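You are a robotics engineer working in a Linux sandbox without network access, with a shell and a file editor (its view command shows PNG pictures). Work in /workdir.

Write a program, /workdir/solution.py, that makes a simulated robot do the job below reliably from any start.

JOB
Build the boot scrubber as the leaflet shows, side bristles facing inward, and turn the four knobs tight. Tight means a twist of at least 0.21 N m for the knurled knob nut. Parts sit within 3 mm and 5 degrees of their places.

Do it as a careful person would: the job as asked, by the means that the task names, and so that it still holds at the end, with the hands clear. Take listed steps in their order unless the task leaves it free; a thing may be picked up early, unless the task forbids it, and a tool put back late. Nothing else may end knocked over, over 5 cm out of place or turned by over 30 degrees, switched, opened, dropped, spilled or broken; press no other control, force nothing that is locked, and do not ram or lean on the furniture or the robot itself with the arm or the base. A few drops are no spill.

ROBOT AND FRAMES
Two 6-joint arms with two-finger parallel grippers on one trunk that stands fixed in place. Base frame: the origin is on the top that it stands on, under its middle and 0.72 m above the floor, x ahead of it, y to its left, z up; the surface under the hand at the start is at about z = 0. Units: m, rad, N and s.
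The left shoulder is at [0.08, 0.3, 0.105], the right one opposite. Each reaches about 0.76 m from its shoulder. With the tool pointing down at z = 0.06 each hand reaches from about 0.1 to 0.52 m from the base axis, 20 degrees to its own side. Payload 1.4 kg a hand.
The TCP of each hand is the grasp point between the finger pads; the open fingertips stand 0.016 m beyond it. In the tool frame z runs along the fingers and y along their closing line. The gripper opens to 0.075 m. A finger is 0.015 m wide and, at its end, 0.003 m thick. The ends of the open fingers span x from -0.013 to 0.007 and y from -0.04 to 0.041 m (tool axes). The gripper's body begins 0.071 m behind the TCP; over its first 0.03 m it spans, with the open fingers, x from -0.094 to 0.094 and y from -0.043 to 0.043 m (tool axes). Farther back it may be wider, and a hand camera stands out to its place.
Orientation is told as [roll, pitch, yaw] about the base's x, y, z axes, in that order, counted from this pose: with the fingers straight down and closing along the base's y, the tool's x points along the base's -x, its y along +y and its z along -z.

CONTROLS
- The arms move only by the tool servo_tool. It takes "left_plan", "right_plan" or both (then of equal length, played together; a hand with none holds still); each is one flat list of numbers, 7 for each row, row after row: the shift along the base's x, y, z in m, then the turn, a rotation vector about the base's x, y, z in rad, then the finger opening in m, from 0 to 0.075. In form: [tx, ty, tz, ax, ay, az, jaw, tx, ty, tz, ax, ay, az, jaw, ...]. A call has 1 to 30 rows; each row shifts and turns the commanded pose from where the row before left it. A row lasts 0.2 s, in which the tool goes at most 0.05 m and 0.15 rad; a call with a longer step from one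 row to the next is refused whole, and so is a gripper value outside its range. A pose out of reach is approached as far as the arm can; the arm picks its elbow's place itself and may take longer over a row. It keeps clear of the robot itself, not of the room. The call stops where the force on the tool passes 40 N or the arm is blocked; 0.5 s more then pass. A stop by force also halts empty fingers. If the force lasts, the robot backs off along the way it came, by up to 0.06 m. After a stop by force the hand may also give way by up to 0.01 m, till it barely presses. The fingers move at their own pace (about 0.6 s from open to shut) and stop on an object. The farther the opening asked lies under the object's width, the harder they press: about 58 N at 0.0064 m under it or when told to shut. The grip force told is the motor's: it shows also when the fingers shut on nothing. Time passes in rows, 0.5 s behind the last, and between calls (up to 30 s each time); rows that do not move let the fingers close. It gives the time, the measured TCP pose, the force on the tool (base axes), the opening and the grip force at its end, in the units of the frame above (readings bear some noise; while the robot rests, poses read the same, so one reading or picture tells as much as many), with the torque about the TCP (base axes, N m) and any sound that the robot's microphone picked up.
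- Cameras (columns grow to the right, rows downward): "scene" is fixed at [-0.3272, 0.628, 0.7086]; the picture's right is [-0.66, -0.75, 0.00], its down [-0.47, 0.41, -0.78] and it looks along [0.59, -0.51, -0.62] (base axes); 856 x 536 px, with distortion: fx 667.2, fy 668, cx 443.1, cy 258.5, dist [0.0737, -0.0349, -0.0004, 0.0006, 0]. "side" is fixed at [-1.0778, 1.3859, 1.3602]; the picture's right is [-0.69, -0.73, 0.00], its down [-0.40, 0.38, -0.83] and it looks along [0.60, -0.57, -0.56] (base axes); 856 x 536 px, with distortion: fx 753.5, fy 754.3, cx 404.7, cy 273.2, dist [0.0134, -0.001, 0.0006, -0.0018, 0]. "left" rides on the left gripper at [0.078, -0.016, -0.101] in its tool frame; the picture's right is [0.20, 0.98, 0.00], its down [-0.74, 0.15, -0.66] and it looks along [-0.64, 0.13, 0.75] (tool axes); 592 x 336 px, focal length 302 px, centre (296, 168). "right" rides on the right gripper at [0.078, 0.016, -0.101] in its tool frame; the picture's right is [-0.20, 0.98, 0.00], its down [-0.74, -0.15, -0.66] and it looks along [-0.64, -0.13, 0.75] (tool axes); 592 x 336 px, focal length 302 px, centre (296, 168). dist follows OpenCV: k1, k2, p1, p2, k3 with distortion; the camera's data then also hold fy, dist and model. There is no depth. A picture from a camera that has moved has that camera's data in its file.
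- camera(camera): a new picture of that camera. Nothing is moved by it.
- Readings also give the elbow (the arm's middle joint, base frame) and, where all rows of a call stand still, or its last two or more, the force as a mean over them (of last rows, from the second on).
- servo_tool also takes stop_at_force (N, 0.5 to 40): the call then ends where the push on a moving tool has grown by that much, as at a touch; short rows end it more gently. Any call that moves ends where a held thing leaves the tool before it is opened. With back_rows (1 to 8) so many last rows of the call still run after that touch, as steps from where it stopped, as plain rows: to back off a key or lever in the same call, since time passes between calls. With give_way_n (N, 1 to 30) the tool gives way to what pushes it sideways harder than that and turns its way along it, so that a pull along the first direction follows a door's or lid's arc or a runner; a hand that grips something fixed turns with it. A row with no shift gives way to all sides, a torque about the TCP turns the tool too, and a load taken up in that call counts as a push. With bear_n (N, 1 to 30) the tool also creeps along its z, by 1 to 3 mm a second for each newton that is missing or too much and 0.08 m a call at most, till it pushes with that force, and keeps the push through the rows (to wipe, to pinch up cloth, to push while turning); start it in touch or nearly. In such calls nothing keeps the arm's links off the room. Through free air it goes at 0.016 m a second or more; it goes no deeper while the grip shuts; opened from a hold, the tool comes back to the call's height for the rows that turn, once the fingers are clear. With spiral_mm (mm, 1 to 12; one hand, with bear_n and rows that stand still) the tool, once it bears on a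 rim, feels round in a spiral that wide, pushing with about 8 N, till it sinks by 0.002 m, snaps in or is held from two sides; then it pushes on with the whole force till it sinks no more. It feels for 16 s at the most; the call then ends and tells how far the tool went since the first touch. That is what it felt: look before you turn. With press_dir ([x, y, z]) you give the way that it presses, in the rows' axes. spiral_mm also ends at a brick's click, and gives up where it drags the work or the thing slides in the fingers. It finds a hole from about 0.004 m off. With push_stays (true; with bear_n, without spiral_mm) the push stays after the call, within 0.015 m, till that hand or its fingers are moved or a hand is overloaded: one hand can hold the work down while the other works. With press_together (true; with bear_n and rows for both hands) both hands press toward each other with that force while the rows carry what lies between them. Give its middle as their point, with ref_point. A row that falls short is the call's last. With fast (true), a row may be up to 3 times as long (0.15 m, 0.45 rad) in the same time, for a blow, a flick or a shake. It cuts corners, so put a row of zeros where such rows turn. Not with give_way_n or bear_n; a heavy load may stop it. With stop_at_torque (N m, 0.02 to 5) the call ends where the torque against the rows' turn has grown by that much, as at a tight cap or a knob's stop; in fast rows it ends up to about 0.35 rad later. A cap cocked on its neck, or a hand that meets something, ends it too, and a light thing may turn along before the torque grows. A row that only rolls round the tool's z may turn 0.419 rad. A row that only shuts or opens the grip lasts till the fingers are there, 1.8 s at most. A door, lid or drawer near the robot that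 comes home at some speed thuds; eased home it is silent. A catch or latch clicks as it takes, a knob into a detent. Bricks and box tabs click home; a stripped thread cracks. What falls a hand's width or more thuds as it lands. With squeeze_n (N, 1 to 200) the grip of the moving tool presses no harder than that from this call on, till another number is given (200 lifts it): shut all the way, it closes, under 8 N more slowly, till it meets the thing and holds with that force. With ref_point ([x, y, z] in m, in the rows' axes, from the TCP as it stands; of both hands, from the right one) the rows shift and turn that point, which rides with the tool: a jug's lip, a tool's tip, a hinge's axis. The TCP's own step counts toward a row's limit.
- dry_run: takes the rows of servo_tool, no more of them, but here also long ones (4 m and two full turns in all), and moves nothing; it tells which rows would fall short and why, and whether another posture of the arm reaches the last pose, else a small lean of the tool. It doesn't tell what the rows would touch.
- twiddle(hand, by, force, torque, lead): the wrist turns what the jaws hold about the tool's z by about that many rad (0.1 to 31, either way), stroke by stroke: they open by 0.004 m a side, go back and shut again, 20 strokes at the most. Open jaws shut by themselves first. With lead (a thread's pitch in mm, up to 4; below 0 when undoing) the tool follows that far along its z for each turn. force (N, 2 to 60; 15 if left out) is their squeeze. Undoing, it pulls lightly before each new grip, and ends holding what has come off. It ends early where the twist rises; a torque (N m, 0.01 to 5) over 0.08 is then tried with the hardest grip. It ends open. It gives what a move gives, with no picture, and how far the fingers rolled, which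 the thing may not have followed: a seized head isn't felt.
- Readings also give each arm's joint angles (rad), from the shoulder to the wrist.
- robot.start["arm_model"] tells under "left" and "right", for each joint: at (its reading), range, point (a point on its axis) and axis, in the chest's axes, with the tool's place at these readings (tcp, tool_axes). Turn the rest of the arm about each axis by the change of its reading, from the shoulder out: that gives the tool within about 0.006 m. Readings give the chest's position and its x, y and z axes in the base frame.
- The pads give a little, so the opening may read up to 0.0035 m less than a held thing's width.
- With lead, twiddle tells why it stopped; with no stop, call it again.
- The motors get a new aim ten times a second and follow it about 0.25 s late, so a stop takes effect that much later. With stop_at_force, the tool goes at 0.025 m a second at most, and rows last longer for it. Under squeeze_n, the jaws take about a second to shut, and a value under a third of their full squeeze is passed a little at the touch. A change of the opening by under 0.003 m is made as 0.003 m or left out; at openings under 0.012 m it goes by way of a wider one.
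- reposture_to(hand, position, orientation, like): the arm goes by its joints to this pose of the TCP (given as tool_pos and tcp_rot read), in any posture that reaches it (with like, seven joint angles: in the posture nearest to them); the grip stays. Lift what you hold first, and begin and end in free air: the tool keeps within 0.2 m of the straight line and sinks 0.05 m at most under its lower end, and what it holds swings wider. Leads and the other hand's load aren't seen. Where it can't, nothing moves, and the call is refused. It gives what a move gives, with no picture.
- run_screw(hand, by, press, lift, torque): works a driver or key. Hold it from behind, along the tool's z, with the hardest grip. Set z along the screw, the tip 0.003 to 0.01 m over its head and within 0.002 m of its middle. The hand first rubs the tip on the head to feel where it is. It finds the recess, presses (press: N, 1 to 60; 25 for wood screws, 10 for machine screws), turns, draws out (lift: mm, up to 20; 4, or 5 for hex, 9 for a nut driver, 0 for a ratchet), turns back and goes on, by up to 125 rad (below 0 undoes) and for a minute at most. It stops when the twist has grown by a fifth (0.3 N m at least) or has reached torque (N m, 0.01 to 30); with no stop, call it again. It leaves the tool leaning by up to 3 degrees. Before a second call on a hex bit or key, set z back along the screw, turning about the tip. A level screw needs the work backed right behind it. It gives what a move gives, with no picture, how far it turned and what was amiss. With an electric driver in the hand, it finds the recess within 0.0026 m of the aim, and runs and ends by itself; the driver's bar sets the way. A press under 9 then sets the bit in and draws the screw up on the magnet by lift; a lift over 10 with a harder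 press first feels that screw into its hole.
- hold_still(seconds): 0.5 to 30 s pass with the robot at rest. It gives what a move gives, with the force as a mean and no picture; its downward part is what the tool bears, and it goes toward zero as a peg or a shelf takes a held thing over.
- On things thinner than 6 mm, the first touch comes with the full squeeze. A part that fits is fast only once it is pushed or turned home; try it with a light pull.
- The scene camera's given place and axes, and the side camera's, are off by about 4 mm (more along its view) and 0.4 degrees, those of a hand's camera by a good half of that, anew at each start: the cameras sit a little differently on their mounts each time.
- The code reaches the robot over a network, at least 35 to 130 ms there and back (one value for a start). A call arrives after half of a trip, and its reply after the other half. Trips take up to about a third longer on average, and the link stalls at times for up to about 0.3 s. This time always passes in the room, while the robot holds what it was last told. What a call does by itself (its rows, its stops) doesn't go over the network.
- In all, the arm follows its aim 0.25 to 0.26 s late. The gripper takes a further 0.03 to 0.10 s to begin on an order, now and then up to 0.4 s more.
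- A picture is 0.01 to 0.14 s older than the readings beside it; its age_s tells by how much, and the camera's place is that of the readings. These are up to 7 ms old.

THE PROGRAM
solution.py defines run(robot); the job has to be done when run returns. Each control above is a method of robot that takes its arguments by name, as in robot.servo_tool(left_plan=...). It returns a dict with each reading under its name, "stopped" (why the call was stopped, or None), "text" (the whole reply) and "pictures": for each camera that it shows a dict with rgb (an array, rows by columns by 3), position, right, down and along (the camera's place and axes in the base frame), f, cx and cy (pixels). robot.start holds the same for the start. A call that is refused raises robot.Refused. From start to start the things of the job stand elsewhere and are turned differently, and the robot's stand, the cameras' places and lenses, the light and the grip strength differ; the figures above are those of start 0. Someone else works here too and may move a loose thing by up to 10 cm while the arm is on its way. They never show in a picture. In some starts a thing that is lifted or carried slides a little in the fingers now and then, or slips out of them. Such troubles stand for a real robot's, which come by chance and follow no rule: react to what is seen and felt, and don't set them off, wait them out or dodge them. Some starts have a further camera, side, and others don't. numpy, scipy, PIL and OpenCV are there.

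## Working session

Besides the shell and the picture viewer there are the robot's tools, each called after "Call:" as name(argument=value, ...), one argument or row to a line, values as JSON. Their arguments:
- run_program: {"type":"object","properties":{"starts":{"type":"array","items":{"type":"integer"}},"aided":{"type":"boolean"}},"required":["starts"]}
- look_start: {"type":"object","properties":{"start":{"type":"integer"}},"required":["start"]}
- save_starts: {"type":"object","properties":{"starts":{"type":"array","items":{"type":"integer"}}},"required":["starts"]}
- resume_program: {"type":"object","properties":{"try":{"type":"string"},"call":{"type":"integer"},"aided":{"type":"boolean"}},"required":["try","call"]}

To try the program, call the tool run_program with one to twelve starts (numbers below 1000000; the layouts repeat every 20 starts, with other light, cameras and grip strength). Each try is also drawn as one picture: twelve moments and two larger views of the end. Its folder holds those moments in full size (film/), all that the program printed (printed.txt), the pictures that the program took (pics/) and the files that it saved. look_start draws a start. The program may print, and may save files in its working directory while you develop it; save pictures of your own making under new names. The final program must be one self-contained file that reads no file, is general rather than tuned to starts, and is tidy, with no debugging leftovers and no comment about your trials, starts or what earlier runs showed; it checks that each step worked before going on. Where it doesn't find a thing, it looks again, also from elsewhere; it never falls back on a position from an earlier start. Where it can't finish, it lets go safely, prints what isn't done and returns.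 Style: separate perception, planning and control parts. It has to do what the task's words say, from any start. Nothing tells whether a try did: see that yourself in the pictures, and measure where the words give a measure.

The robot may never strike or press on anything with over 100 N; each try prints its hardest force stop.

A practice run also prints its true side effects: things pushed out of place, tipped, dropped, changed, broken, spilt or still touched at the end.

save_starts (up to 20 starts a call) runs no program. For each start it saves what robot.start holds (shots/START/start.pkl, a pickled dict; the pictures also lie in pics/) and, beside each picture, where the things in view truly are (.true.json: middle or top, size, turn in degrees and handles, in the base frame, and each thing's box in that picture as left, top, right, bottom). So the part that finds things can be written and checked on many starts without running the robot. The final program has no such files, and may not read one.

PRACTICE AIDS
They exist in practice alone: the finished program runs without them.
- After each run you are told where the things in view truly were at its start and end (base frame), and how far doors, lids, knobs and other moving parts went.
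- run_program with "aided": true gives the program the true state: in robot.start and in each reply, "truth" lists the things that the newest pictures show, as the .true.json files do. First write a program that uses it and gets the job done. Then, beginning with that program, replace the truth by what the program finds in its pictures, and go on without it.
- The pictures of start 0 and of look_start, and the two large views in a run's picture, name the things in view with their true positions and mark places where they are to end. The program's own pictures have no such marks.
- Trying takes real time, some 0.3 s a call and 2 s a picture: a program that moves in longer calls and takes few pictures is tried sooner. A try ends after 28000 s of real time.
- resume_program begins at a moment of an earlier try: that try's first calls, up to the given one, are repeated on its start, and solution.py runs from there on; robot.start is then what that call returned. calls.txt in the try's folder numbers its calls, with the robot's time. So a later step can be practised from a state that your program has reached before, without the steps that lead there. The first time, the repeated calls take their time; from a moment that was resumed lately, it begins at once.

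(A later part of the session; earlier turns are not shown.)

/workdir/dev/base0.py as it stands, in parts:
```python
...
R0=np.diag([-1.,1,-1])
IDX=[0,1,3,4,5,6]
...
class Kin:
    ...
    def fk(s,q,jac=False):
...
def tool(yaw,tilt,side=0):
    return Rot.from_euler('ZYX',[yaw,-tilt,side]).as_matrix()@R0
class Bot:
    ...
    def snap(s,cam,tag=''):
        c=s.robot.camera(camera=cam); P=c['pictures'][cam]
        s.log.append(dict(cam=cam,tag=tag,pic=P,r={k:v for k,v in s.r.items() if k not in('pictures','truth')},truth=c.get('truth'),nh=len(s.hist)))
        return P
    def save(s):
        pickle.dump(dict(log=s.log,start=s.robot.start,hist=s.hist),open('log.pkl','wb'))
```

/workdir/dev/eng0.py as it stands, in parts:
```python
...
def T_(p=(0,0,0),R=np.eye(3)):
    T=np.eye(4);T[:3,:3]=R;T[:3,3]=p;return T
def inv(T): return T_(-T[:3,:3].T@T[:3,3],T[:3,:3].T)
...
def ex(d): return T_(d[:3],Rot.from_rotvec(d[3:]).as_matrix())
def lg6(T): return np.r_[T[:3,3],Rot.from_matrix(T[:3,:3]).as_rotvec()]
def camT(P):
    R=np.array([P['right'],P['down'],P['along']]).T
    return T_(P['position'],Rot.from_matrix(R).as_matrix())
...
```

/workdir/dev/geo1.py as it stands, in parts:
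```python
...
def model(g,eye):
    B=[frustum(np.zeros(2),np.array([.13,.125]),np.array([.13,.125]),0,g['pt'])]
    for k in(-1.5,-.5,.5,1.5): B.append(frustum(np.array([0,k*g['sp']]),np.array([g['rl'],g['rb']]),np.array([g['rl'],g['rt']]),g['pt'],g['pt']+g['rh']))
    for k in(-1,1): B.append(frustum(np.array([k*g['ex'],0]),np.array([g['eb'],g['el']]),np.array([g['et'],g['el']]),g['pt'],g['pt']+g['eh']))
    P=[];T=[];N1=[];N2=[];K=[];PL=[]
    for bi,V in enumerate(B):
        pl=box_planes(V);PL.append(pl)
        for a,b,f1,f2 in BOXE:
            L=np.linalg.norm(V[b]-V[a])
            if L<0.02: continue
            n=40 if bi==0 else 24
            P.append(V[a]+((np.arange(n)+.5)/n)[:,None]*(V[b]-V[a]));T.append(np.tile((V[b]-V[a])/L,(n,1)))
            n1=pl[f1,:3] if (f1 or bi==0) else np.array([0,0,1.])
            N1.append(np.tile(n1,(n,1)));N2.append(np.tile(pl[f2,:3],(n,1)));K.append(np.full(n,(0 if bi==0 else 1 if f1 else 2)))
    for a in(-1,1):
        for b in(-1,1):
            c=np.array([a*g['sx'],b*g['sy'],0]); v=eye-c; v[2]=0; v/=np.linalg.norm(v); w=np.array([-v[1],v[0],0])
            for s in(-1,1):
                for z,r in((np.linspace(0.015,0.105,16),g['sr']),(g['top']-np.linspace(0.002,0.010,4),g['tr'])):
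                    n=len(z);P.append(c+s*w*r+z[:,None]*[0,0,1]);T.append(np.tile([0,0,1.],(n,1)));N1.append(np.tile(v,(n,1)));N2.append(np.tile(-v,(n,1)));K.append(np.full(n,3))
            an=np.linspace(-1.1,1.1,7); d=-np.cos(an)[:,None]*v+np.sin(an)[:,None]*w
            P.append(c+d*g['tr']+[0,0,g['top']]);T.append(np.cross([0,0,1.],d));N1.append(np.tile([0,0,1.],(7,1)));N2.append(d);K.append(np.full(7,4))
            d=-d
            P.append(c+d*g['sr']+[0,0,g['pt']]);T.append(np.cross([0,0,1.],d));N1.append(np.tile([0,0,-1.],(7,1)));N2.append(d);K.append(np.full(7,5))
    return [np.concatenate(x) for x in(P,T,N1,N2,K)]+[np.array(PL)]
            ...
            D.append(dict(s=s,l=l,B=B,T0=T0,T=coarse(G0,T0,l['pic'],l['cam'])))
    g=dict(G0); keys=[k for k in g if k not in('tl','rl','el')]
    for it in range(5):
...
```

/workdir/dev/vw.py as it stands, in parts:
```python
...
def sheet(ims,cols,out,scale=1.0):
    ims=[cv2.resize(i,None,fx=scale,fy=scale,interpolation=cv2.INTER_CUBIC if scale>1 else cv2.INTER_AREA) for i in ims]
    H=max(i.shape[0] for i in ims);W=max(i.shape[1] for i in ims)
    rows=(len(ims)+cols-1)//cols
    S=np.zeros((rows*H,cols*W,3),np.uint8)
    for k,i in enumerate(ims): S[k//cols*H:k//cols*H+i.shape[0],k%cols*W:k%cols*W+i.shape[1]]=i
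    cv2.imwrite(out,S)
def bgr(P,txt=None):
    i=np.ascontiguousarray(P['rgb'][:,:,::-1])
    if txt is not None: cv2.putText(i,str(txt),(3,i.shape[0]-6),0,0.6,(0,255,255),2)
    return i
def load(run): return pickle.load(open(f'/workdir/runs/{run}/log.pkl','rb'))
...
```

View /workdir/v/a.png

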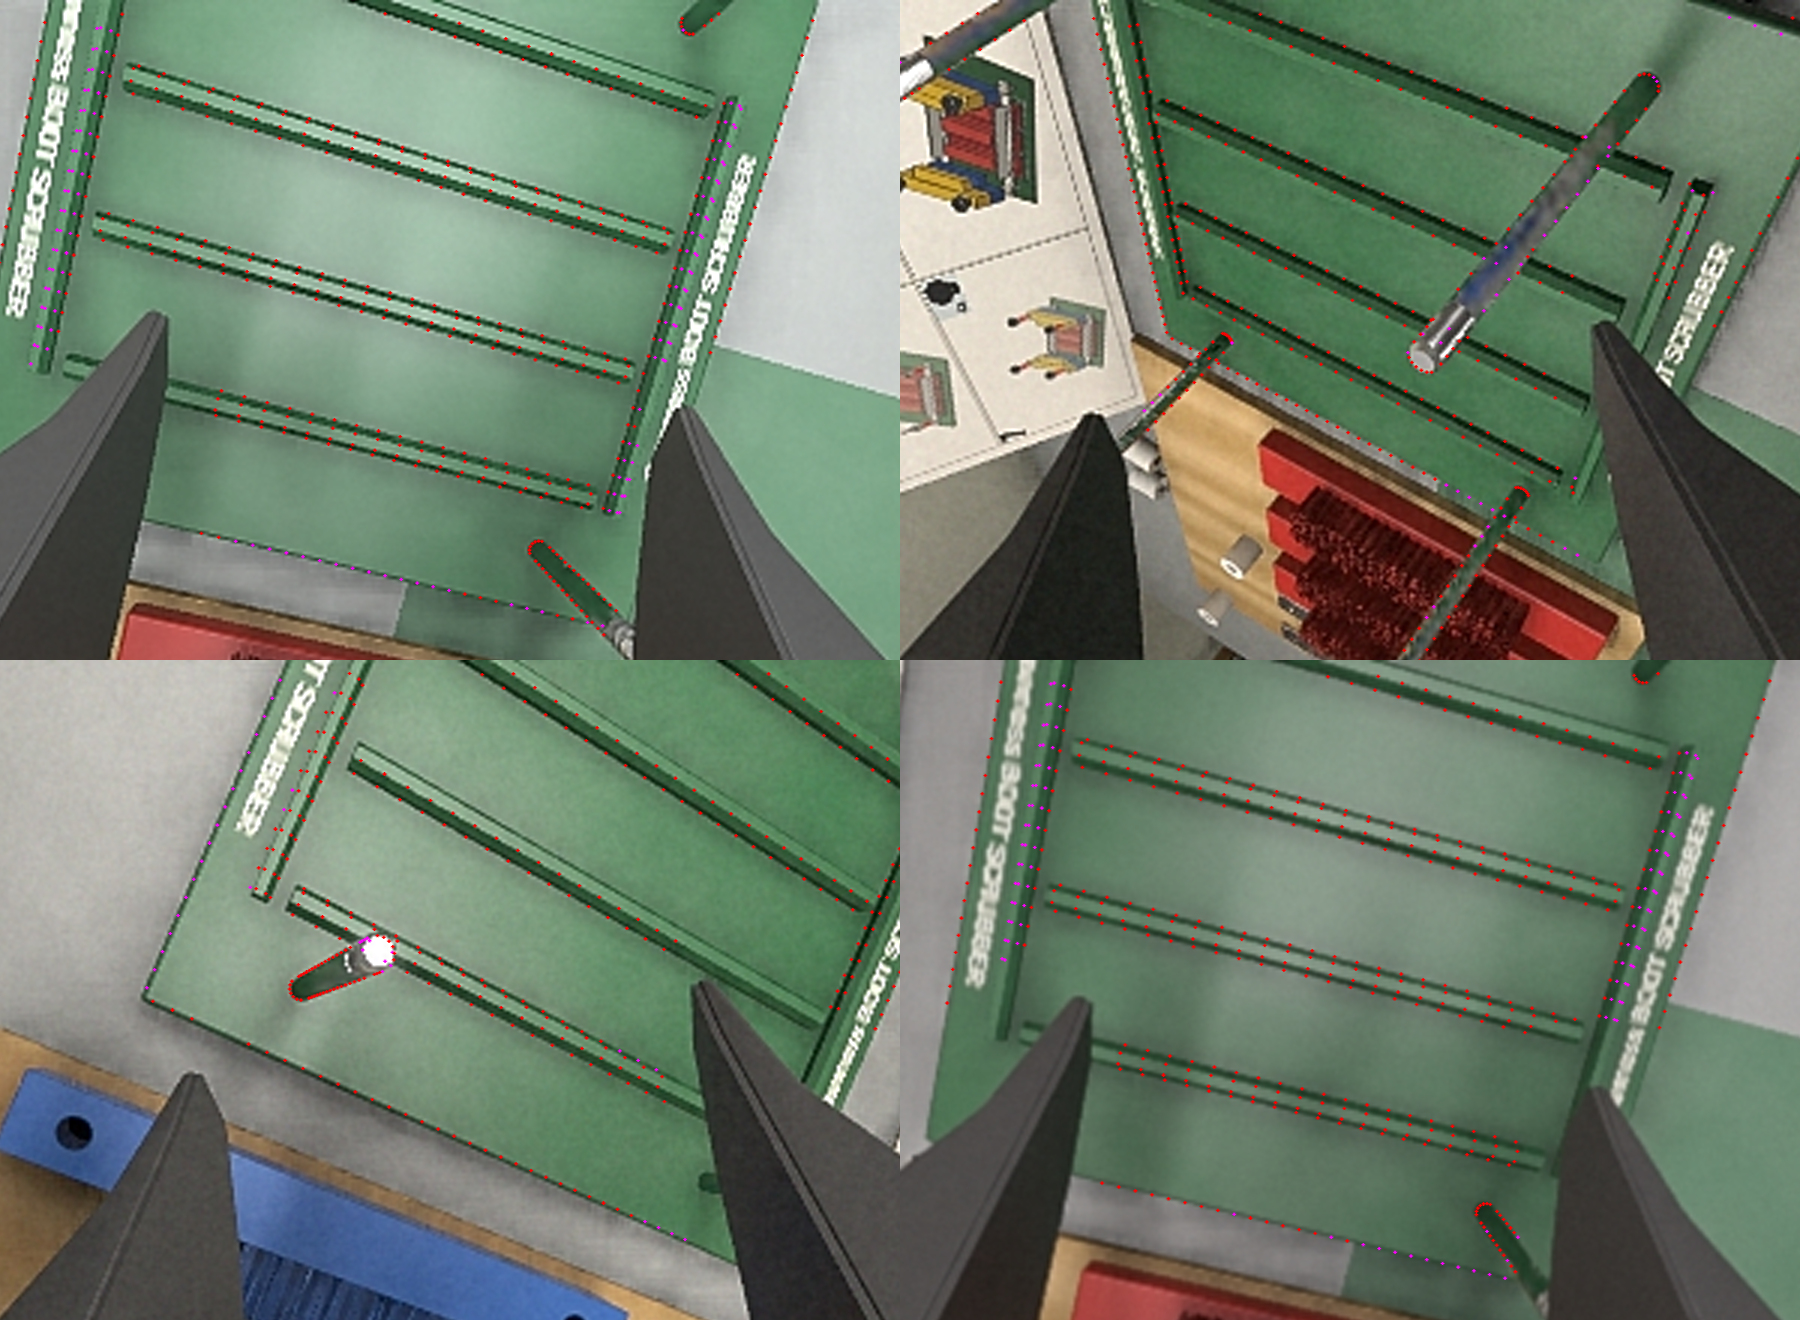

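```bash
cd /workdir; python3 - <<'EOF'
s=open('dev/geo1.py').read()
import re
s=re.sub(r"G0=dict\(.*\)","G0=dict(pt=0.008,px=0.129,py=0.124,qx=0.130,qy=0.125,sp=0.050,rb=0.0046,rt=0.002,rh=0.0062,rl=0.101,ex=0.108,eb=0.003,et=0.0017,eh=0.0062,el=0.081,sx=0.085,sy=0.100,sr=0.0038,tr=0.0038,top=0.127,tl=0.013)",s,1)
s=s.replace("np.array([.13,.125]),np.array([.13,.125]),0,g['pt'])","np.array([g['qx'],g['qy']]),np.array([g['px'],g['py']]),0,g['pt'])")
s=s.replace("not in('tl','rl','el')","not in('tl','rl','el','sp')")
open('dev/geo1.py','w').write(s)
EOF
python3 dev/geo1.py | tail -2; cat > dev/cal1.py <<'EOF'
from geo1 import *
from base0 import Kin,IDX,R0
from scipy.optimize import least_squares
g,D=pickle.load(open('/workdir/dev/geo1.pkl','rb'))
np.set_printoptions(linewidth=200,suppress=True)
for s in (0,1,2,16):
  LG=load(f'004_start{s}'); st=LG['start']
  for h in('left','right'):
    k=Kin(st['arm_model'][h],np.array([0,0,.105])); S=[]
    for d in D:
        if d['s']==s and d['l']['cam']==h and d['q']>0.6:
            r=d['l']['r']; q=np.array(r[h+'_joint angles'])[IDX]
            Tt=T_(r[h+'_tool_pos'],Rot.from_euler('xyz',r[h+'_tcp_rot']).as_matrix()@R0)
            qp=np.array(LG['hist'][d['l']['nh']-2][h+'_joint angles'])[IDX]
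            p,R,J,Pj,Aj=k.fk(q,True)
            # gravity torques: masses at elbow, wrist, hand
            pts=[(Pj[2],2,1.0),(Pj[3],3,0.8),(Pj[4],4,0.5),(p-R[:,2]*0.11,6,0.9)]
            tau=np.array([sum(m*9.81*np.cross(x-Pj[j],[0,0,-1])@Aj[j] for x,n,m in pts if j<n) for j in range(6)])
            S.append(dict(q=q,Tn=camT(d['l']['pic']),Tm=d['B']@d['T'],H=d['f']['H'],tau=tau,dir=np.sign(q-qp),Tt=Tt))
    def pred(x,o):
        dq=x[:6]+x[12:18]*o['tau']+x[18:24]*o['dir']+x[30:36]*np.tanh(o['tau']/0.1)
        T0=T_(*k.fk(o['q']));T1=T_(*k.fk(o['q']+dq))
        return ex(x[24:30])@T1@inv(T0)@o['Tn']@ex(x[6:12])
    for name,pri in(('off',[.05]*6+[.003]*3+[.005]*3+[1e-7]*24),('off+sag',[.05]*6+[.003]*3+[.005]*3+[.01]*6+[1e-7]*18),('off+sag+dir',[.05]*6+[.003]*3+[.005]*3+[.01]*6+[.01]*6+[1e-7]*12),('off+sag+base',[.05]*6+[.003]*3+[.005]*3+[.01]*6+[1e-7]*6+[.01]*6+[1e-7]*6),('off+sag+sgn',[.05]*6+[.003]*3+[.005]*3+[.01]*6+[1e-7]*12+[.01]*6)):
        pri=np.array(pri)
        def res(x):
            x=x*pri
            return np.concatenate([lg6(inv(pred(x,o))@o['Tm'])/np.array([.001]*3+[.003]*3) for o in S]+[x/pri])
        x=least_squares(res,np.zeros(36),loss='soft_l1').x*pri
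        E=np.array([lg6(inv(pred(x,o))@o['Tm']) for o in S])
        print(s,h,len(S),name,'rms',np.round(E[:,:3].std(0)*1000,1),np.round(np.degrees(E[:,3:].std(0)),2),'off',np.round(np.degrees(x[:6]),1),'cam',np.round(x[6:9]*1000,1),np.round(np.degrees(x[9:12]),1),'sag',np.round(np.degrees(x[13:18]),1) if 'sag' in name else '', np.round(np.degrees(x[18:24]),2) if 'dir' in name else '',np.round(np.degrees(x[30:36]),2) if 'sgn' in name else '')
EOF
cd dev; python3 cal1.py
```

```text
[0.45 0.7  0.76 0.82] {'pt': 5.71, 'px': 128.6, 'py': 123.69, 'qx': 130.19, 'qy': 125.1, 'sp': 50.0, 'rb': 4.65, 'rt': 2.05, 'rh': 6.16, 'rl': 101.0, 'ex': 108.82, 'eb': 3.43, 'et': 1.67, 'eh': 2.38, 'el': 81.0, 'sx': 85.02, 'sy': 100.06, 'sr': 3.76, 'tr': 3.73, 'top': 122.33, 'tl': 13.0}
[0.45 0.71 0.76 0.82] {'pt': 5.63, 'px': 128.57, 'py': 123.69, 'qx': 130.22, 'qy': 125.14, 'sp': 50.0, 'rb': 4.66, 'rt': 2.05, 'rh': 6.15, 'rl': 101.0, 'ex': 108.83, 'eb': 3.44, 'et': 1.69, 'eh': 2.37, 'el': 81.0, 'sx': 85.02, 'sy': 100.07, 'sr': 3.76, 'tr': 3.73, 'top': 122.22, 'tl': 13.0}
0 left 15 off rms [0.8 1.3 1.2] [0.18 0.14 0.15] off [-1.1 -0.6  3.1 -1.4 -1.6  0.5] cam [1.7 1.  2.4] [-0.3  0.1  0. ] sag   
0 left 15 off+sag rms [0.7 1.1 1. ] [0.17 0.1  0.17] off [-1.1 -1.   2.  -1.2 -1.6  0.5] cam [1.6 0.8 3. ] [-0.1  0.1  0. ] sag [0.1 0.1 0.1 0.4 0.1]  
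0 left 15 off+sag+dir rms [0.8 1.  0.8] [0.16 0.08 0.14] off [-1.1 -1.   1.8 -1.1 -1.6  0.5] cam [1.7 0.6 3.1] [-0.1  0.1  0. ] sag [0.1 0.2 0.  0.4 0.2] [-0.08  0.06  0.09 -0.02  0.05  0.05] 
0 left 15 off+sag+base rms [0.4 0.8 0.5] [0.14 0.08 0.12] off [-0.6 -0.5  0.   0.5 -1.9  1.2] cam [2.1 0.6 3.4] [-0.1  0.1  0. ] sag [0.1 0.2 0.1 0.5 0.2]  
0 left 15 off+sag+sgn rms [0.7 1.1 0.9] [0.17 0.09 0.16] off [-1.1 -1.   1.7 -1.3 -1.6  0.5] cam [1.6 0.8 2.9] [0.  0.1 0. ] sag [ 0.1  0.2  0.2 -0.1  0.3]  [-0.   -0.04  0.06  0.01  0.3  -0.05]
0 right 14 off rms [2.9 2.5 1.1] [0.28 0.18 0.27] off [-1.4  1.2  0.8  1.5 -0.3  1.4] cam [-1.8 -0.5  0.2] [-0.2 -0.2 -0.1] sag   
0 right 14 off+sag rms [2.9 2.6 1. ] [0.29 0.17 0.24] off [-1.4  1.4  0.3  1.6 -0.3  1.4] cam [-1.9 -0.5 -0.1] [-0.1 -0.2 -0.1] sag [-0.   0.1 -0.3  0.3  0.1]  
0 right 14 off+sag+dir rms [2.3 2.6 1.2] [0.26 0.23 0.16] off [-1.5  1.7  0.5  1.8 -0.3  1.1] cam [-0.4 -1.2  0.2] [-0.1 -0.2 -0.1] sag [-0.1  0.  -0.3  0.4 -0.1] [-0.15  0.28  0.1   0.03 -0.08 -0.01] 
0 right 14 off+sag+base rms [0.5 0.3 0.4] [0.09 0.08 0.1 ] off [-0.3  0.1 -0.8  3.1 -0.2  2.6] cam [-0.7 -0.1 -0.7] [ 0.1 -0.1 -0. ] sag [0.  0.2 0.2 0.6 0.2]  
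0 right 14 off+sag+sgn rms [2.9 2.5 1. ] [0.29 0.17 0.24] off [-1.4  1.4  0.3  1.7 -0.3  1.4] cam [-1.7 -0.6  0. ] [-0.1 -0.2 -0.1] sag [-0.   0.1 -0.1  0.4  0.1]  [-0.    0.05  0.01 -0.11 -0.07  0.03]
1 left 14 off rms [2.8 5.4 2.8] [0.44 0.44 0.25] off [ 2.2 -1.9  4.  -4.7  2.9  1.4] cam [-0.8 -1.5 -5.5] [-0.1 -0.   0. ] sag   
1 left 14 off+sag rms [2.7 5.5 2.4] [0.45 0.36 0.24] off [ 2.3 -2.6  3.5 -4.5  3.   1.5] cam [-1.1 -2.2 -3.7] [ 0.1 -0.1 -0.1] sag [ 0.2 -0.   0.6 -0.2  0.1]  
1 left 14 off+sag+dir rms [2.2 5.6 2.2] [0.44 0.26 0.21] off [ 2.3 -2.7  4.5 -4.9  3.   1.2] cam [-1.5 -1.2 -5.1] [ 0.1 -0.1 -0.1] sag [ 0.2 -0.1  0.6 -0.1  0.7] [-0.09 -0.2  -0.26 -0.1   0.01  0.39] 
1 left 14 off+sag+base rms [1.1 2.3 1.1] [0.25 0.12 0.12] off [ 0.7 -0.1 -1.9 -2.   1.4  0.4] cam [-1.8 -1.6  1.4] [-0.   0.2  0.2] sag [0.1 0.3 0.  0.6 0. ]  
1 left 14 off+sag+sgn rms [2.7 5.5 2.4] [0.45 0.35 0.23] off [ 2.3 -2.5  3.5 -4.3  3.1  1.5] cam [-1.1 -2.2 -3.6] [-0.  -0.2 -0.1] sag [ 0.2 -0.   0.6 -0.   0.1]  [ 0.   -0.08  0.09 -0.1  -0.2  -0.01]
1 right 13 off rms [4.5 5.1 4.1] [0.39 0.58 0.25] off [ 0.9 -3.3  3.9 -3.9  0.2  2.7] cam [ 2.3 -0.5  5.8] [-0.2  0.1  0.1] sag   
1 right 13 off+sag rms [4.2 4.3 2.6] [0.45 0.57 0.34] off [ 1.1 -4.4  6.6 -4.5  0.2  3. ] cam [ 1.7 -0.7  4.8] [-0.1  0.1  0.1] sag [ 0.2 -0.5  1.5  0.3 -0.4]  
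1 right 13 off+sag+dir rms [3.7 3.6 2.8] [0.3  0.48 0.21] off [ 1.4 -4.1  5.9 -5.   0.4  3.6] cam [1.9 0.1 2. ] [0.  0.3 0.2] sag [ 0.3 -0.4  1.3  0.3 -0.2] [ 0.06 -0.57 -0.28 -0.21  0.08 -0.41] 
1 right 13 off+sag+base rms [2.9 0.7 0.7] [0.07 0.37 0.18] off [ 0.1  0.6 -0.8 -3.1 -0.9  2.2] cam [ 0.7 -0.9  4.6] [0. 0. 0.] sag [0.  0.1 0.3 0.7 0.1]  
1 right 13 off+sag+sgn rms [4.2 4.2 2.5] [0.44 0.55 0.34] off [ 1.2 -4.3  6.1 -4.6  0.2  3. ] cam [ 1.6 -0.6  4.2] [0.1 0.1 0.1] sag [ 0.2 -0.4  1.3 -0.1 -0.3]  [-0.   -0.1   0.11  0.18  0.33 -0.11]
2 left 16 off rms [1.  1.3 1.4] [0.16 0.19 0.11] off [ 0.5 -1.3  2.9 -2.5  0.5 -0.2] cam [ 1.   0.8 -2.5] [-0.1  0.1  0. ] sag   
2 left 16 off+sag rms [0.8 1.3 0.8] [0.16 0.14 0.13] off [ 0.6 -1.7  3.1 -2.7  0.6 -0.2] cam [ 1.   0.6 -1.9] [0.1 0.1 0. ] sag [ 0.1 -0.1  0.7  0.4  0. ]  
2 left 16 off+sag+dir rms [0.8 1.3 0.7] [0.15 0.12 0.1 ] off [ 0.6 -1.7  3.4 -2.8  0.6 -0.1] cam [ 1.1  1.  -2.3] [0.1 0.  0. ] sag [ 0.1 -0.1  0.6  0.4  0. ] [-0.08 -0.06 -0.02 -0.04  0.04  0.01] 
2 left 16 off+sag+base rms [0.7 0.8 0.4] [0.12 0.11 0.11] off [ 0.1 -0.5 -0.4 -0.8  0.2 -0.5] cam [ 1.3  0.6 -1. ] [0.1 0.2 0.1] sag [0.1 0.1 0.3 0.6 0.1]  
2 left 16 off+sag+sgn rms [0.8 1.3 0.7] [0.16 0.13 0.12] off [ 0.6 -1.7  2.9 -2.8  0.6 -0.2] cam [ 0.9  0.7 -2. ] [0.2 0.1 0. ] sag [ 0.1 -0.   0.8  0.1  0.3]  [ 0.   -0.06  0.08 -0.04  0.22 -0.09]
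2 right 11 off rms [1.3 1.  1. ] [0.25 0.17 0.12] off [ 0.3  0.6  1.5 -0.1  2.6  0.5] cam [ 0.9 -1.6  0.2] [-0.1 -0.1 -0.1] sag   
2 right 11 off+sag rms [1. 1. 1.] [0.2  0.16 0.1 ] off [ 0.3  0.2 -2.3  0.1  2.6  0.6] cam [ 0.5 -1.7  0.6] [-0.3 -0.1 -0.1] sag [ 0.1  0.7 -0.1 -0.4  0.2]  
2 right 11 off+sag+dir rms [0.8 0.7 0.9] [0.2  0.15 0.12] off [ 0.5 -0.1 -3.6  0.   2.7  0.7] cam [-0.2 -1.4  0.3] [-0.3 -0.1 -0. ] sag [ 0.1  0.9 -0.1 -0.4  0.2] [-0.01 -0.17 -0.18 -0.05  0.03  0.03] 
2 right 11 off+sag+base rms [0.5 0.4 0.4] [0.06 0.05 0.07] off [ 0.3  0.6 -1.2  1.4  1.9  0.9] cam [-0.9 -0.9 -1. ] [-0.  -0.1 -0. ] sag [0.1 0.3 0.1 0.4 0.2]  
2 right 11 off+sag+sgn rms [1.  0.9 0.9] [0.19 0.15 0.09] off [ 0.4  0.2 -2.7  0.2  2.6  0.6] cam [ 0.3 -1.9  0.6] [-0.4 -0.1 -0.1] sag [ 0.1  0.7 -0.3 -0.3 -0.2]  [ 0.    0.01 -0.08  0.18 -0.09  0.16]
16 left 16 off rms [1.2 1.  0.8] [0.2  0.22 0.15] off [ 0.2 -0.3  2.5 -1.7  1.3  1.4] cam [-0.6  2.  -2.9] [-0.  -0.2 -0.2] sag   
16 left 16 off+sag rms [1.  1.  0.5] [0.19 0.2  0.14] off [ 0.3 -0.6  1.5 -1.7  1.5  1.5] cam [-0.8  1.7 -2.4] [ 0.  -0.3 -0.2] sag [ 0.   0.1  0.3 -0.5  0.6]  
16 left 16 off+sag+dir rms [1.  0.9 0.5] [0.18 0.19 0.12] off [ 0.3 -0.6  1.6 -1.6  1.5  1.6] cam [-0.9  1.8 -2.4] [ 0.  -0.3 -0.2] sag [ 0.   0.1  0.2 -0.4  0.3] [-0.1   0.07  0.09  0.01  0.01 -0.07] 
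16 left 16 off+sag+base rms [0.8 0.8 0.4] [0.12 0.13 0.1 ] off [ 0.1  0.1  0.9 -0.6  0.8  1.6] cam [-0.6  1.7 -1.3] [ 0.2 -0.1 -0.1] sag [0.  0.1 0.2 0.6 0.2]  
16 left 16 off+sag+sgn rms [1.  1.  0.5] [0.19 0.2  0.13] off [ 0.3 -0.6  1.4 -1.7  1.5  1.5] cam [-0.7  1.7 -2.5] [ 0.1 -0.2 -0.2] sag [ 0.1  0.2  0.2 -0.8  0.1]  [ 0.   -0.02  0.05  0.04  0.14  0.14]
16 right 13 off rms [1.  1.  1.3] [0.24 0.21 0.18] off [ 1.3  0.3  1.7 -1.5  2.5 -2.8] cam [-0.8 -1.3 -2.2] [-0.2  0.1  0.1] sag   
16 right 13 off+sag rms [1.  1.  1.3] [0.24 0.19 0.18] off [ 1.3  0.2  1.3 -1.4  2.5 -2.8] cam [-0.7 -1.5 -2.1] [-0.2  0.1  0.1] sag [ 0.   0.  -0.1 -0.1  0.5]  
16 right 13 off+sag+dir rms [0.9 0.7 1.4] [0.23 0.14 0.16] off [ 1.4 -0.3  1.  -1.5  2.5 -2.7] cam [-0.8 -1.4 -2.3] [-0.2  0.1  0.1] sag [ 0.1  0.1 -0.1 -0.   0.3] [-0.02 -0.23 -0.09  0.02  0.01 -0.05] 
16 right 13 off+sag+base rms [0.5 0.6 0.3] [0.06 0.11 0.08] off [ 0.6  0.5  0.1 -0.3  1.5 -3.1] cam [-1.2 -1.9 -1.6] [-0.1 -0.  -0. ] sag [0.  0.1 0.1 0.4 0.3]  
16 right 13 off+sag+sgn rms [0.9 1.  1.3] [0.23 0.18 0.18] off [ 1.3  0.2  1.2 -1.2  2.5 -2.8] cam [-0.7 -1.6 -2.1] [-0.2  0.1  0.1] sag [ 0.   0.1 -0.1 -0.2 -0.1]  [-0.    0.01  0.05 -0.19  0.03  0.17]<stdin>:3: DeprecationWarning: 'count' is passed as positional argument
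```

```bash
cd /workdir/dev; python3 - <<'EOF'
s=open('cal1.py').read()
a=s.index("    for name,pri in(");b=s.index("\n",a)
s=s[:a]+"""    A=[.04]*6+[.002]*3+[.004]*3;Z=[1e-7]*6;BT=[.02]*3+[1e-7]*3
    for name,pri in(('off',A+Z+Z+BT+Z),('off+sag',A+[.01]*6+Z+BT+Z),('off+sag+dir+sgn',A+[.01]*6+[.005]*6+BT+[.005]*6)):"""+s[b:]
s=s.replace("d['B']@d['T']","d['B']@T_([0,0,0.0063])@d['T']").replace("d['q']>0.6","d['q']>0.68").replace("'cam',","'t',np.round(x[24:27]*1000),'cam',")
open('cal1.py','w').write(s)
EOF
python3 cal1.py
```

```text
0 left 15 off rms [0.7 0.9 0.9] [0.15 0.15 0.13] off [-0.7 -0.  -0.1  1.2 -1.5  0.9] t [ 2.  1. -5.] cam [1.9 1.1 2.8] [-0.3  0.1 -0. ] sag   
0 left 15 off+sag rms [0.5 0.8 0.9] [0.15 0.1  0.14] off [-0.7 -0.7  0.1  0.4 -1.4  0.9] t [ 2.  0. -1.] cam [1.7 1.2 2.6] [-0.1  0.1 -0. ] sag [0.1 0.2 0.1 0.3 0.2]  
0 left 15 off+sag+dir+sgn rms [0.6 0.8 0.8] [0.13 0.09 0.11] off [-0.7 -0.6  0.1  0.  -1.4  0.9] t [ 2.  1. -0.] cam [1.8 1.1 2.3] [-0.   0.1 -0. ] sag [0.1 0.2 0.1 0.1 0.3] [-0.09 -0.01  0.02 -0.01  0.04  0.06] [ 0.   -0.01  0.    0.01  0.16 -0.02]
0 right 13 off rms [0.8 0.5 0.5] [0.15 0.09 0.12] off [-0.3  0.1  0.1  3.1  0.1  2.3] t [10.  0. -3.] cam [-0.1  0.3 -1.2] [-0.1 -0.  -0. ] sag   
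0 right 13 off+sag rms [0.7 0.6 0.5] [0.13 0.09 0.1 ] off [-0.3 -0.1 -0.9  2.9  0.1  2.3] t [10. -0. -1.] cam [-0.1 -0.  -0.9] [ 0.  -0.1 -0. ] sag [0.1 0.2 0.1 0.3 0.1]  
0 right 13 off+sag+dir+sgn rms [0.7 0.5 0.5] [0.12 0.09 0.07] off [-0.2 -0.1 -0.8  2.9  0.1  2.4] t [10. -0. -2.] cam [-0.2  0.1 -1. ] [-0. -0. -0.] sag [ 0.1  0.2 -0.  -0.   0. ] [-0.07 -0.05  0.02 -0.02 -0.02  0.03] [-0.   -0.   -0.01  0.1   0.09  0.01]
1 left 13 off rms [0.9 1.1 0.8] [0.27 0.17 0.16] off [ 0.2  0.3 -1.  -2.2  1.7 -0.3] t [-14.  -3.  -6.] cam [-0.9 -1.6 -0.4] [-0.3  0.2  0.2] sag   
1 left 13 off+sag rms [0.9 1.2 0.8] [0.27 0.15 0.15] off [ 0.3 -0.2 -1.  -2.5  1.8 -0.2] t [-13.  -3.  -3.] cam [-1.1 -1.3 -0.1] [-0.2  0.1  0.2] sag [ 0.   0.1  0.1 -0.1 -0.2]  
1 left 13 off+sag+dir+sgn rms [1.  1.  0.7] [0.21 0.13 0.13] off [ 0.3 -0.2 -1.1 -2.7  1.8 -0.3] t [-13.  -3.  -3.] cam [-1.3 -1.5 -0. ] [-0.2  0.2  0.2] sag [0.1 0.2 0.  0.1 0.1] [-0.04 -0.06  0.05  0.04  0.15  0.31] [-0.   -0.   -0.02 -0.03  0.05  0.12]
1 right 11 off rms [0.9 1.1 0.6] [0.18 0.18 0.09] off [-0.3  0.8 -1.5 -2.4 -0.2  1.7] t [-19.  -2.  -3.] cam [1.2 0.5 3.2] [-0.2 -0.  -0.1] sag   
1 right 11 off+sag rms [0.9 1.1 0.6] [0.18 0.15 0.1 ] off [-0.2  0.4 -1.3 -2.5 -0.2  1.7] t [-18.  -2.  -2.] cam [1.2 0.5 3.1] [-0.2 -0.  -0. ] sag [0.  0.  0.1 0.  0.3]  
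1 right 11 off+sag+dir+sgn rms [0.7 0.9 0.7] [0.18 0.07 0.1 ] off [-0.   0.5 -1.4 -2.6 -0.1  2.1] t [-18.  -2.  -3.] cam [1.1 1.  2.3] [-0.2 -0.  -0. ] sag [0.  0.1 0.1 0.  0.1] [-0.07 -0.1  -0.1   0.02  0.05 -0.11] [-0.    0.01 -0.02 -0.02  0.    0.03]
2 left 16 off rms [0.8 0.8 0.4] [0.14 0.14 0.11] off [ 0.  -0.2 -0.8  0.   0.3 -0.7] t [-4. -1. -5.] cam [ 1.3  1.  -1.1] [-0.2  0.1  0.1] sag   
2 left 16 off+sag rms [0.7 0.8 0.4] [0.13 0.12 0.11] off [ 0.  -0.6 -0.5 -0.7  0.3 -0.7] t [-3. -1. -2.] cam [ 1.2  0.9 -1.2] [0.  0.1 0.1] sag [0.1 0.1 0.2 0.4 0. ]  
2 left 16 off+sag+dir+sgn rms [0.7 0.7 0.3] [0.12 0.1  0.08] off [ 0.  -0.6 -0.1 -1.   0.3 -0.6] t [-4. -0. -0.] cam [ 1.2  0.6 -1.1] [-0.   0.1  0.1] sag [0.1 0.1 0.1 0.3 0.2] [-0.09 -0.02  0.06 -0.01  0.01 -0.02] [-0.   -0.01 -0.   -0.01  0.02 -0.05]
2 right 6 off rms [0.5 0.6 0.9] [0.09 0.13 0.08] off [-0.  -0.1 -0.9  2.8  2.5  0.2] t [ 2.  6. -8.] cam [ 0.9  0.7 -0.9] [-0.  -0.1 -0.1] sag   
2 right 6 off+sag rms [0.3 0.6 0.7] [0.08 0.14 0.08] off [-0.1 -0.6 -1.5  2.6  2.5  0.2] t [ 2.  6. -7.] cam [ 0.9  0.6 -0.4] [-0.  -0.1 -0.2] sag [ 0.1  0.2  0.2 -0.1 -0. ]  
2 right 6 off+sag+dir+sgn rms [0.2 0.6 0.6] [0.07 0.12 0.07] off [-0.1 -0.7 -1.2  3.1  2.5  0.2] t [ 2.  7. -8.] cam [ 1.2  0.8 -0.3] [-0.  -0.1 -0.1] sag [ 0.1  0.1  0.1  0.  -0.1] [ 0.06  0.05 -0.   -0.09 -0.04  0.  ] [ 0.   -0.01 -0.02 -0.12 -0.06  0.05]
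16 left 14 off rms [1.  1.  0.5] [0.21 0.22 0.14] off [ 0.   0.1  1.1 -0.8  1.3  1.2] t [-3.  0.  3.] cam [-0.8  1.6 -1.2] [-0.  -0.2 -0.1] sag   
16 left 14 off+sag rms [0.8 0.9 0.5] [0.2  0.19 0.13] off [ 0.2 -0.1  0.4 -1.   1.4  1.5] t [-2.  1.  5.] cam [-0.8  1.2 -1.2] [-0.  -0.2 -0.2] sag [ 0.   0.2  0.  -0.3  0.7]  
16 left 14 off+sag+dir+sgn rms [0.8 0.7 0.4] [0.18 0.18 0.1 ] off [ 0.3  0.1  0.2 -1.   1.4  1.5] t [-3.  1.  5.] cam [-1.   0.9 -0.6] [-0.  -0.2 -0.1] sag [ 0.   0.2 -0.1 -0.4  0.2] [-0.11  0.13  0.11  0.01 -0.02 -0.03] [ 0.    0.    0.   -0.01  0.11  0.06]
16 right 13 off rms [1.  1.  0.8] [0.14 0.14 0.12] off [ 0.4  0.3  0.  -0.   2.1 -3.6] t [-3.  4. -1.] cam [-0.6 -1.3 -2.4] [-0.2 -0.  -0. ] sag   
16 right 13 off+sag rms [0.9 1.  0.8] [0.14 0.13 0.12] off [ 0.5  0.3 -0.1  0.   2.1 -3.6] t [-3.  4. -1.] cam [-0.6 -1.3 -2.3] [-0.2 -0.  -0. ] sag [ 0.   0.  -0.  -0.2  0.3]  
16 right 13 off+sag+dir+sgn rms [0.9 0.9 0.8] [0.13 0.11 0.1 ] off [ 0.5  0.1  0.  -0.1  2.1 -3.5] t [-3.  4. -0.] cam [-0.6 -1.4 -2.2] [-0.2  0.  -0. ] sag [ 0.   0.  -0.1 -0.1 -0.1] [-0.   -0.03  0.04  0.01  0.   -0.09] [-0.    0.    0.   -0.01 -0.03  0.1 ]
```

```bash
cd /workdir; cat dev/base0.py > solution.py; cat >> solution.py <<'EOF'
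def run(robot):
    b=Bot(robot)
    def go(h,p,R,tag=None,cam=None):
        try: b.go(h,p,R)
        except AssertionError as e: print('unreach',h,p,e); return
        if tag: b.snap(cam or h,tag)
    go('right',[0.3,-0.3,0.22],tool(0,0.35))
    go('left',[0.3,0.3,0.22],tool(0,0.35))
    go('right',[0.3,-0.08,0.25],tool(1.57,0.9,0.3))
    for jaw in(0.075,0.03,0.0):
        b.jaw['left']=jaw
        for yaw in(0,1.57,-1.57):
            go('left',[0.3,0.16,0.20],Rot.from_euler('y',-0.3).as_matrix()@tool(yaw,0),'grip','right')
        b.snap('left','own')
    b.jaw['left']=0.075
    go('right',[0.3,-0.3,0.22],tool(0,0.35))
    go('left',[0.25,0.2,0.2],tool(0,0.35))
    go('left',[0.27,0.058,0.15],tool(0,0.1))
    go('left',[0.27,0.058,0.08],tool(0,0.0),'rib')
    go('left',[0.40,0.058,0.08],tool(0,0.05),'rib')
    go('left',[0.33,0.058,0.08],tool(0,0.0))
    go('left',[0.33,0.058,0.17],tool(0,0.2))
    go('left',[0.38,0.16,0.16],tool(0,0.5),'stud')
    go('left',[0.33,0.3,0.17],tool(0,0.2))
    go('left',[0.33,0.3,0.075],tool(0,0.0),'red')
    go('left',[0.20,0.3,0.075],tool(0,-0.2),'red')
    go('left',[0.28,0.3,0.085],tool(1.57,0.0),'red')
    go('left',[0.28,0.43,0.075],tool(1.57,0.3),'bar')
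    go('left',[0.28,0.46,0.075],tool(0,0),'bar')
    go('left',[0.20,0.46,0.075],tool(0,-0.2),'bar')
    go('left',[0.37,0.46,0.075],tool(0,0.05),'bar')
    go('left',[0.41,0.376,0.06],tool(0,0.0),'sleeve')
    go('left',[0.49,0.35,0.05],tool(0,0.3),'sleeve')
    go('left',[0.3,0.3,0.22],tool(0,0.35))
    go('right',[0.33,-0.2,0.15],tool(0,0.1))
    go('right',[0.33,-0.2,0.075],tool(0,0.0),'side')
    go('right',[0.20,-0.2,0.075],tool(0,-0.2),'side')
    go('right',[0.28,-0.25,0.085],tool(1.57,0.3),'side')
    go('right',[0.28,-0.3,0.085],tool(-1.57,0.3),'side')
    go('right',[0.43,-0.2,0.06],tool(0,0.1),'knob')
    go('right',[0.43,-0.26,0.07],tool(0,0.6))
    go('right',[0.45,-0.26,0.04],tool(0.9,0.9),'knob')
    go('right',[0.43,-0.26,0.09],tool(0,0.6))
    go('right',[0.3,-0.3,0.22],tool(0,0.35))
    b.save()
EOF
```

```text
(no output)
```

Call:
run_program(
  starts=[0],
  aided=true,
)

```text
start 0: the program ran to its end; ended at 91 s after 70 calls; force stops 0; side effects: none; picture: runs/005_start0/film.png
truly, at the start (base frame, m): scrubber base middle [0.325, 0.058, 0.064], turned -90.0 degrees; red sole brush middle [0.28, 0.233, 0.029], turned -90.0 degrees; red sole brush middle [0.28, 0.301, 0.029], turned -90.0 degrees; red sole brush middle [0.28, 0.369, 0.029], turned -90.0 degrees; scraper bar middle [0.28, 0.434, 0.023], turned 0.0 degrees; scraper bar middle [0.28, 0.49, 0.023], turned 0.0 degrees; spacer sleeve middle [0.509, 0.372, 0.009], turned 93.0 degrees; spacer sleeve middle [0.507, 0.333, 0.009], turned -98.0 degrees; spacer sleeve middle [0.416, 0.376, 0.021], turned 26.0 degrees; spacer sleeve middle [0.457, 0.503, 0.021], turned -119.0 degrees; blue side brush middle [0.28, -0.124, 0.025], turned -90.0 degrees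; blue side brush middle [0.28, -0.204, 0.025], turned 90.0 degrees; yellow side brush middle [0.28, -0.284, 0.025], turned -90.0 degrees; yellow side brush middle [0.28, -0.364, 0.025], turned 90.0 degrees; knurled knob nut middle [0.445, -0.132, 0.022], turned -90.0 degrees; knurled knob nut middle [0.445, -0.202, 0.022], turned -90.0 degrees
truly, at the end (base frame, m): scrubber base middle [0.325, 0.058, 0.064], turned -90.0 degrees; red sole brush middle [0.28, 0.233, 0.029], turned -90.0 degrees; red sole brush middle [0.308, 0.29, 0.029], turned -90.0 degrees; red sole brush middle [0.28, 0.369, 0.029], turned -90.0 degrees; scraper bar middle [0.28, 0.434, 0.023], turned 0.0 degrees; scraper bar middle [0.28, 0.49, 0.023], turned 0.0 degrees; spacer sleeve middle [0.509, 0.372, 0.009], turned 93.0 degrees; spacer sleeve middle [0.507, 0.333, 0.009], turned -98.0 degrees; spacer sleeve middle [0.416, 0.376, 0.021], turned 27.0 degrees; spacer sleeve middle [0.457, 0.503, 0.021], turned -119.0 degrees; blue side brush middle [0.28, -0.124, 0.025], turned -90.0 degrees; blue side brush middle [0.28, -0.204, 0.025], turned 90.0 degrees; yellow side brush middle [0.28, -0.284, 0.025], turned -90.0 degrees; yellow side brush middle [0.285, -0.37, 0.025], turned 90.0 degrees; knurled knob nut middle [0.445, -0.132, 0.022], turned -90.0 degrees; knurled knob nut middle [0.445, -0.202, 0.022], turned -90.0 degrees
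unreach right [0.3, -0.08, 0.25] ([0.3, -0.08, 0.25], np.float64(2.520245965752548e-08), np.float64(-0.14219692357008618))
```

```bash
cd /workdir/dev; python3 -c "
from vw import *
L=load('005_start0')['log']
I=[i for i,l in enumerate(L) if l['tag'] not in('grip','own')]
print([(i,L[i]['tag']) for i in I])
sheet([bgr(L[i]['pic'],i) for i in I[:18]],3,'../v/a.png')
"
```

```text
[(12, 'rib'), (13, 'rib'), (14, 'stud'), (15, 'red'), (16, 'red'), (17, 'red'), (18, 'bar'), (19, 'bar'), (20, 'bar'), (21, 'bar'), (22, 'sleeve'), (23, 'sleeve'), (24, 'side'), (25, 'side'), (26, 'side'), (27, 'side'), (28, 'knob'), (29, 'knob')]
```

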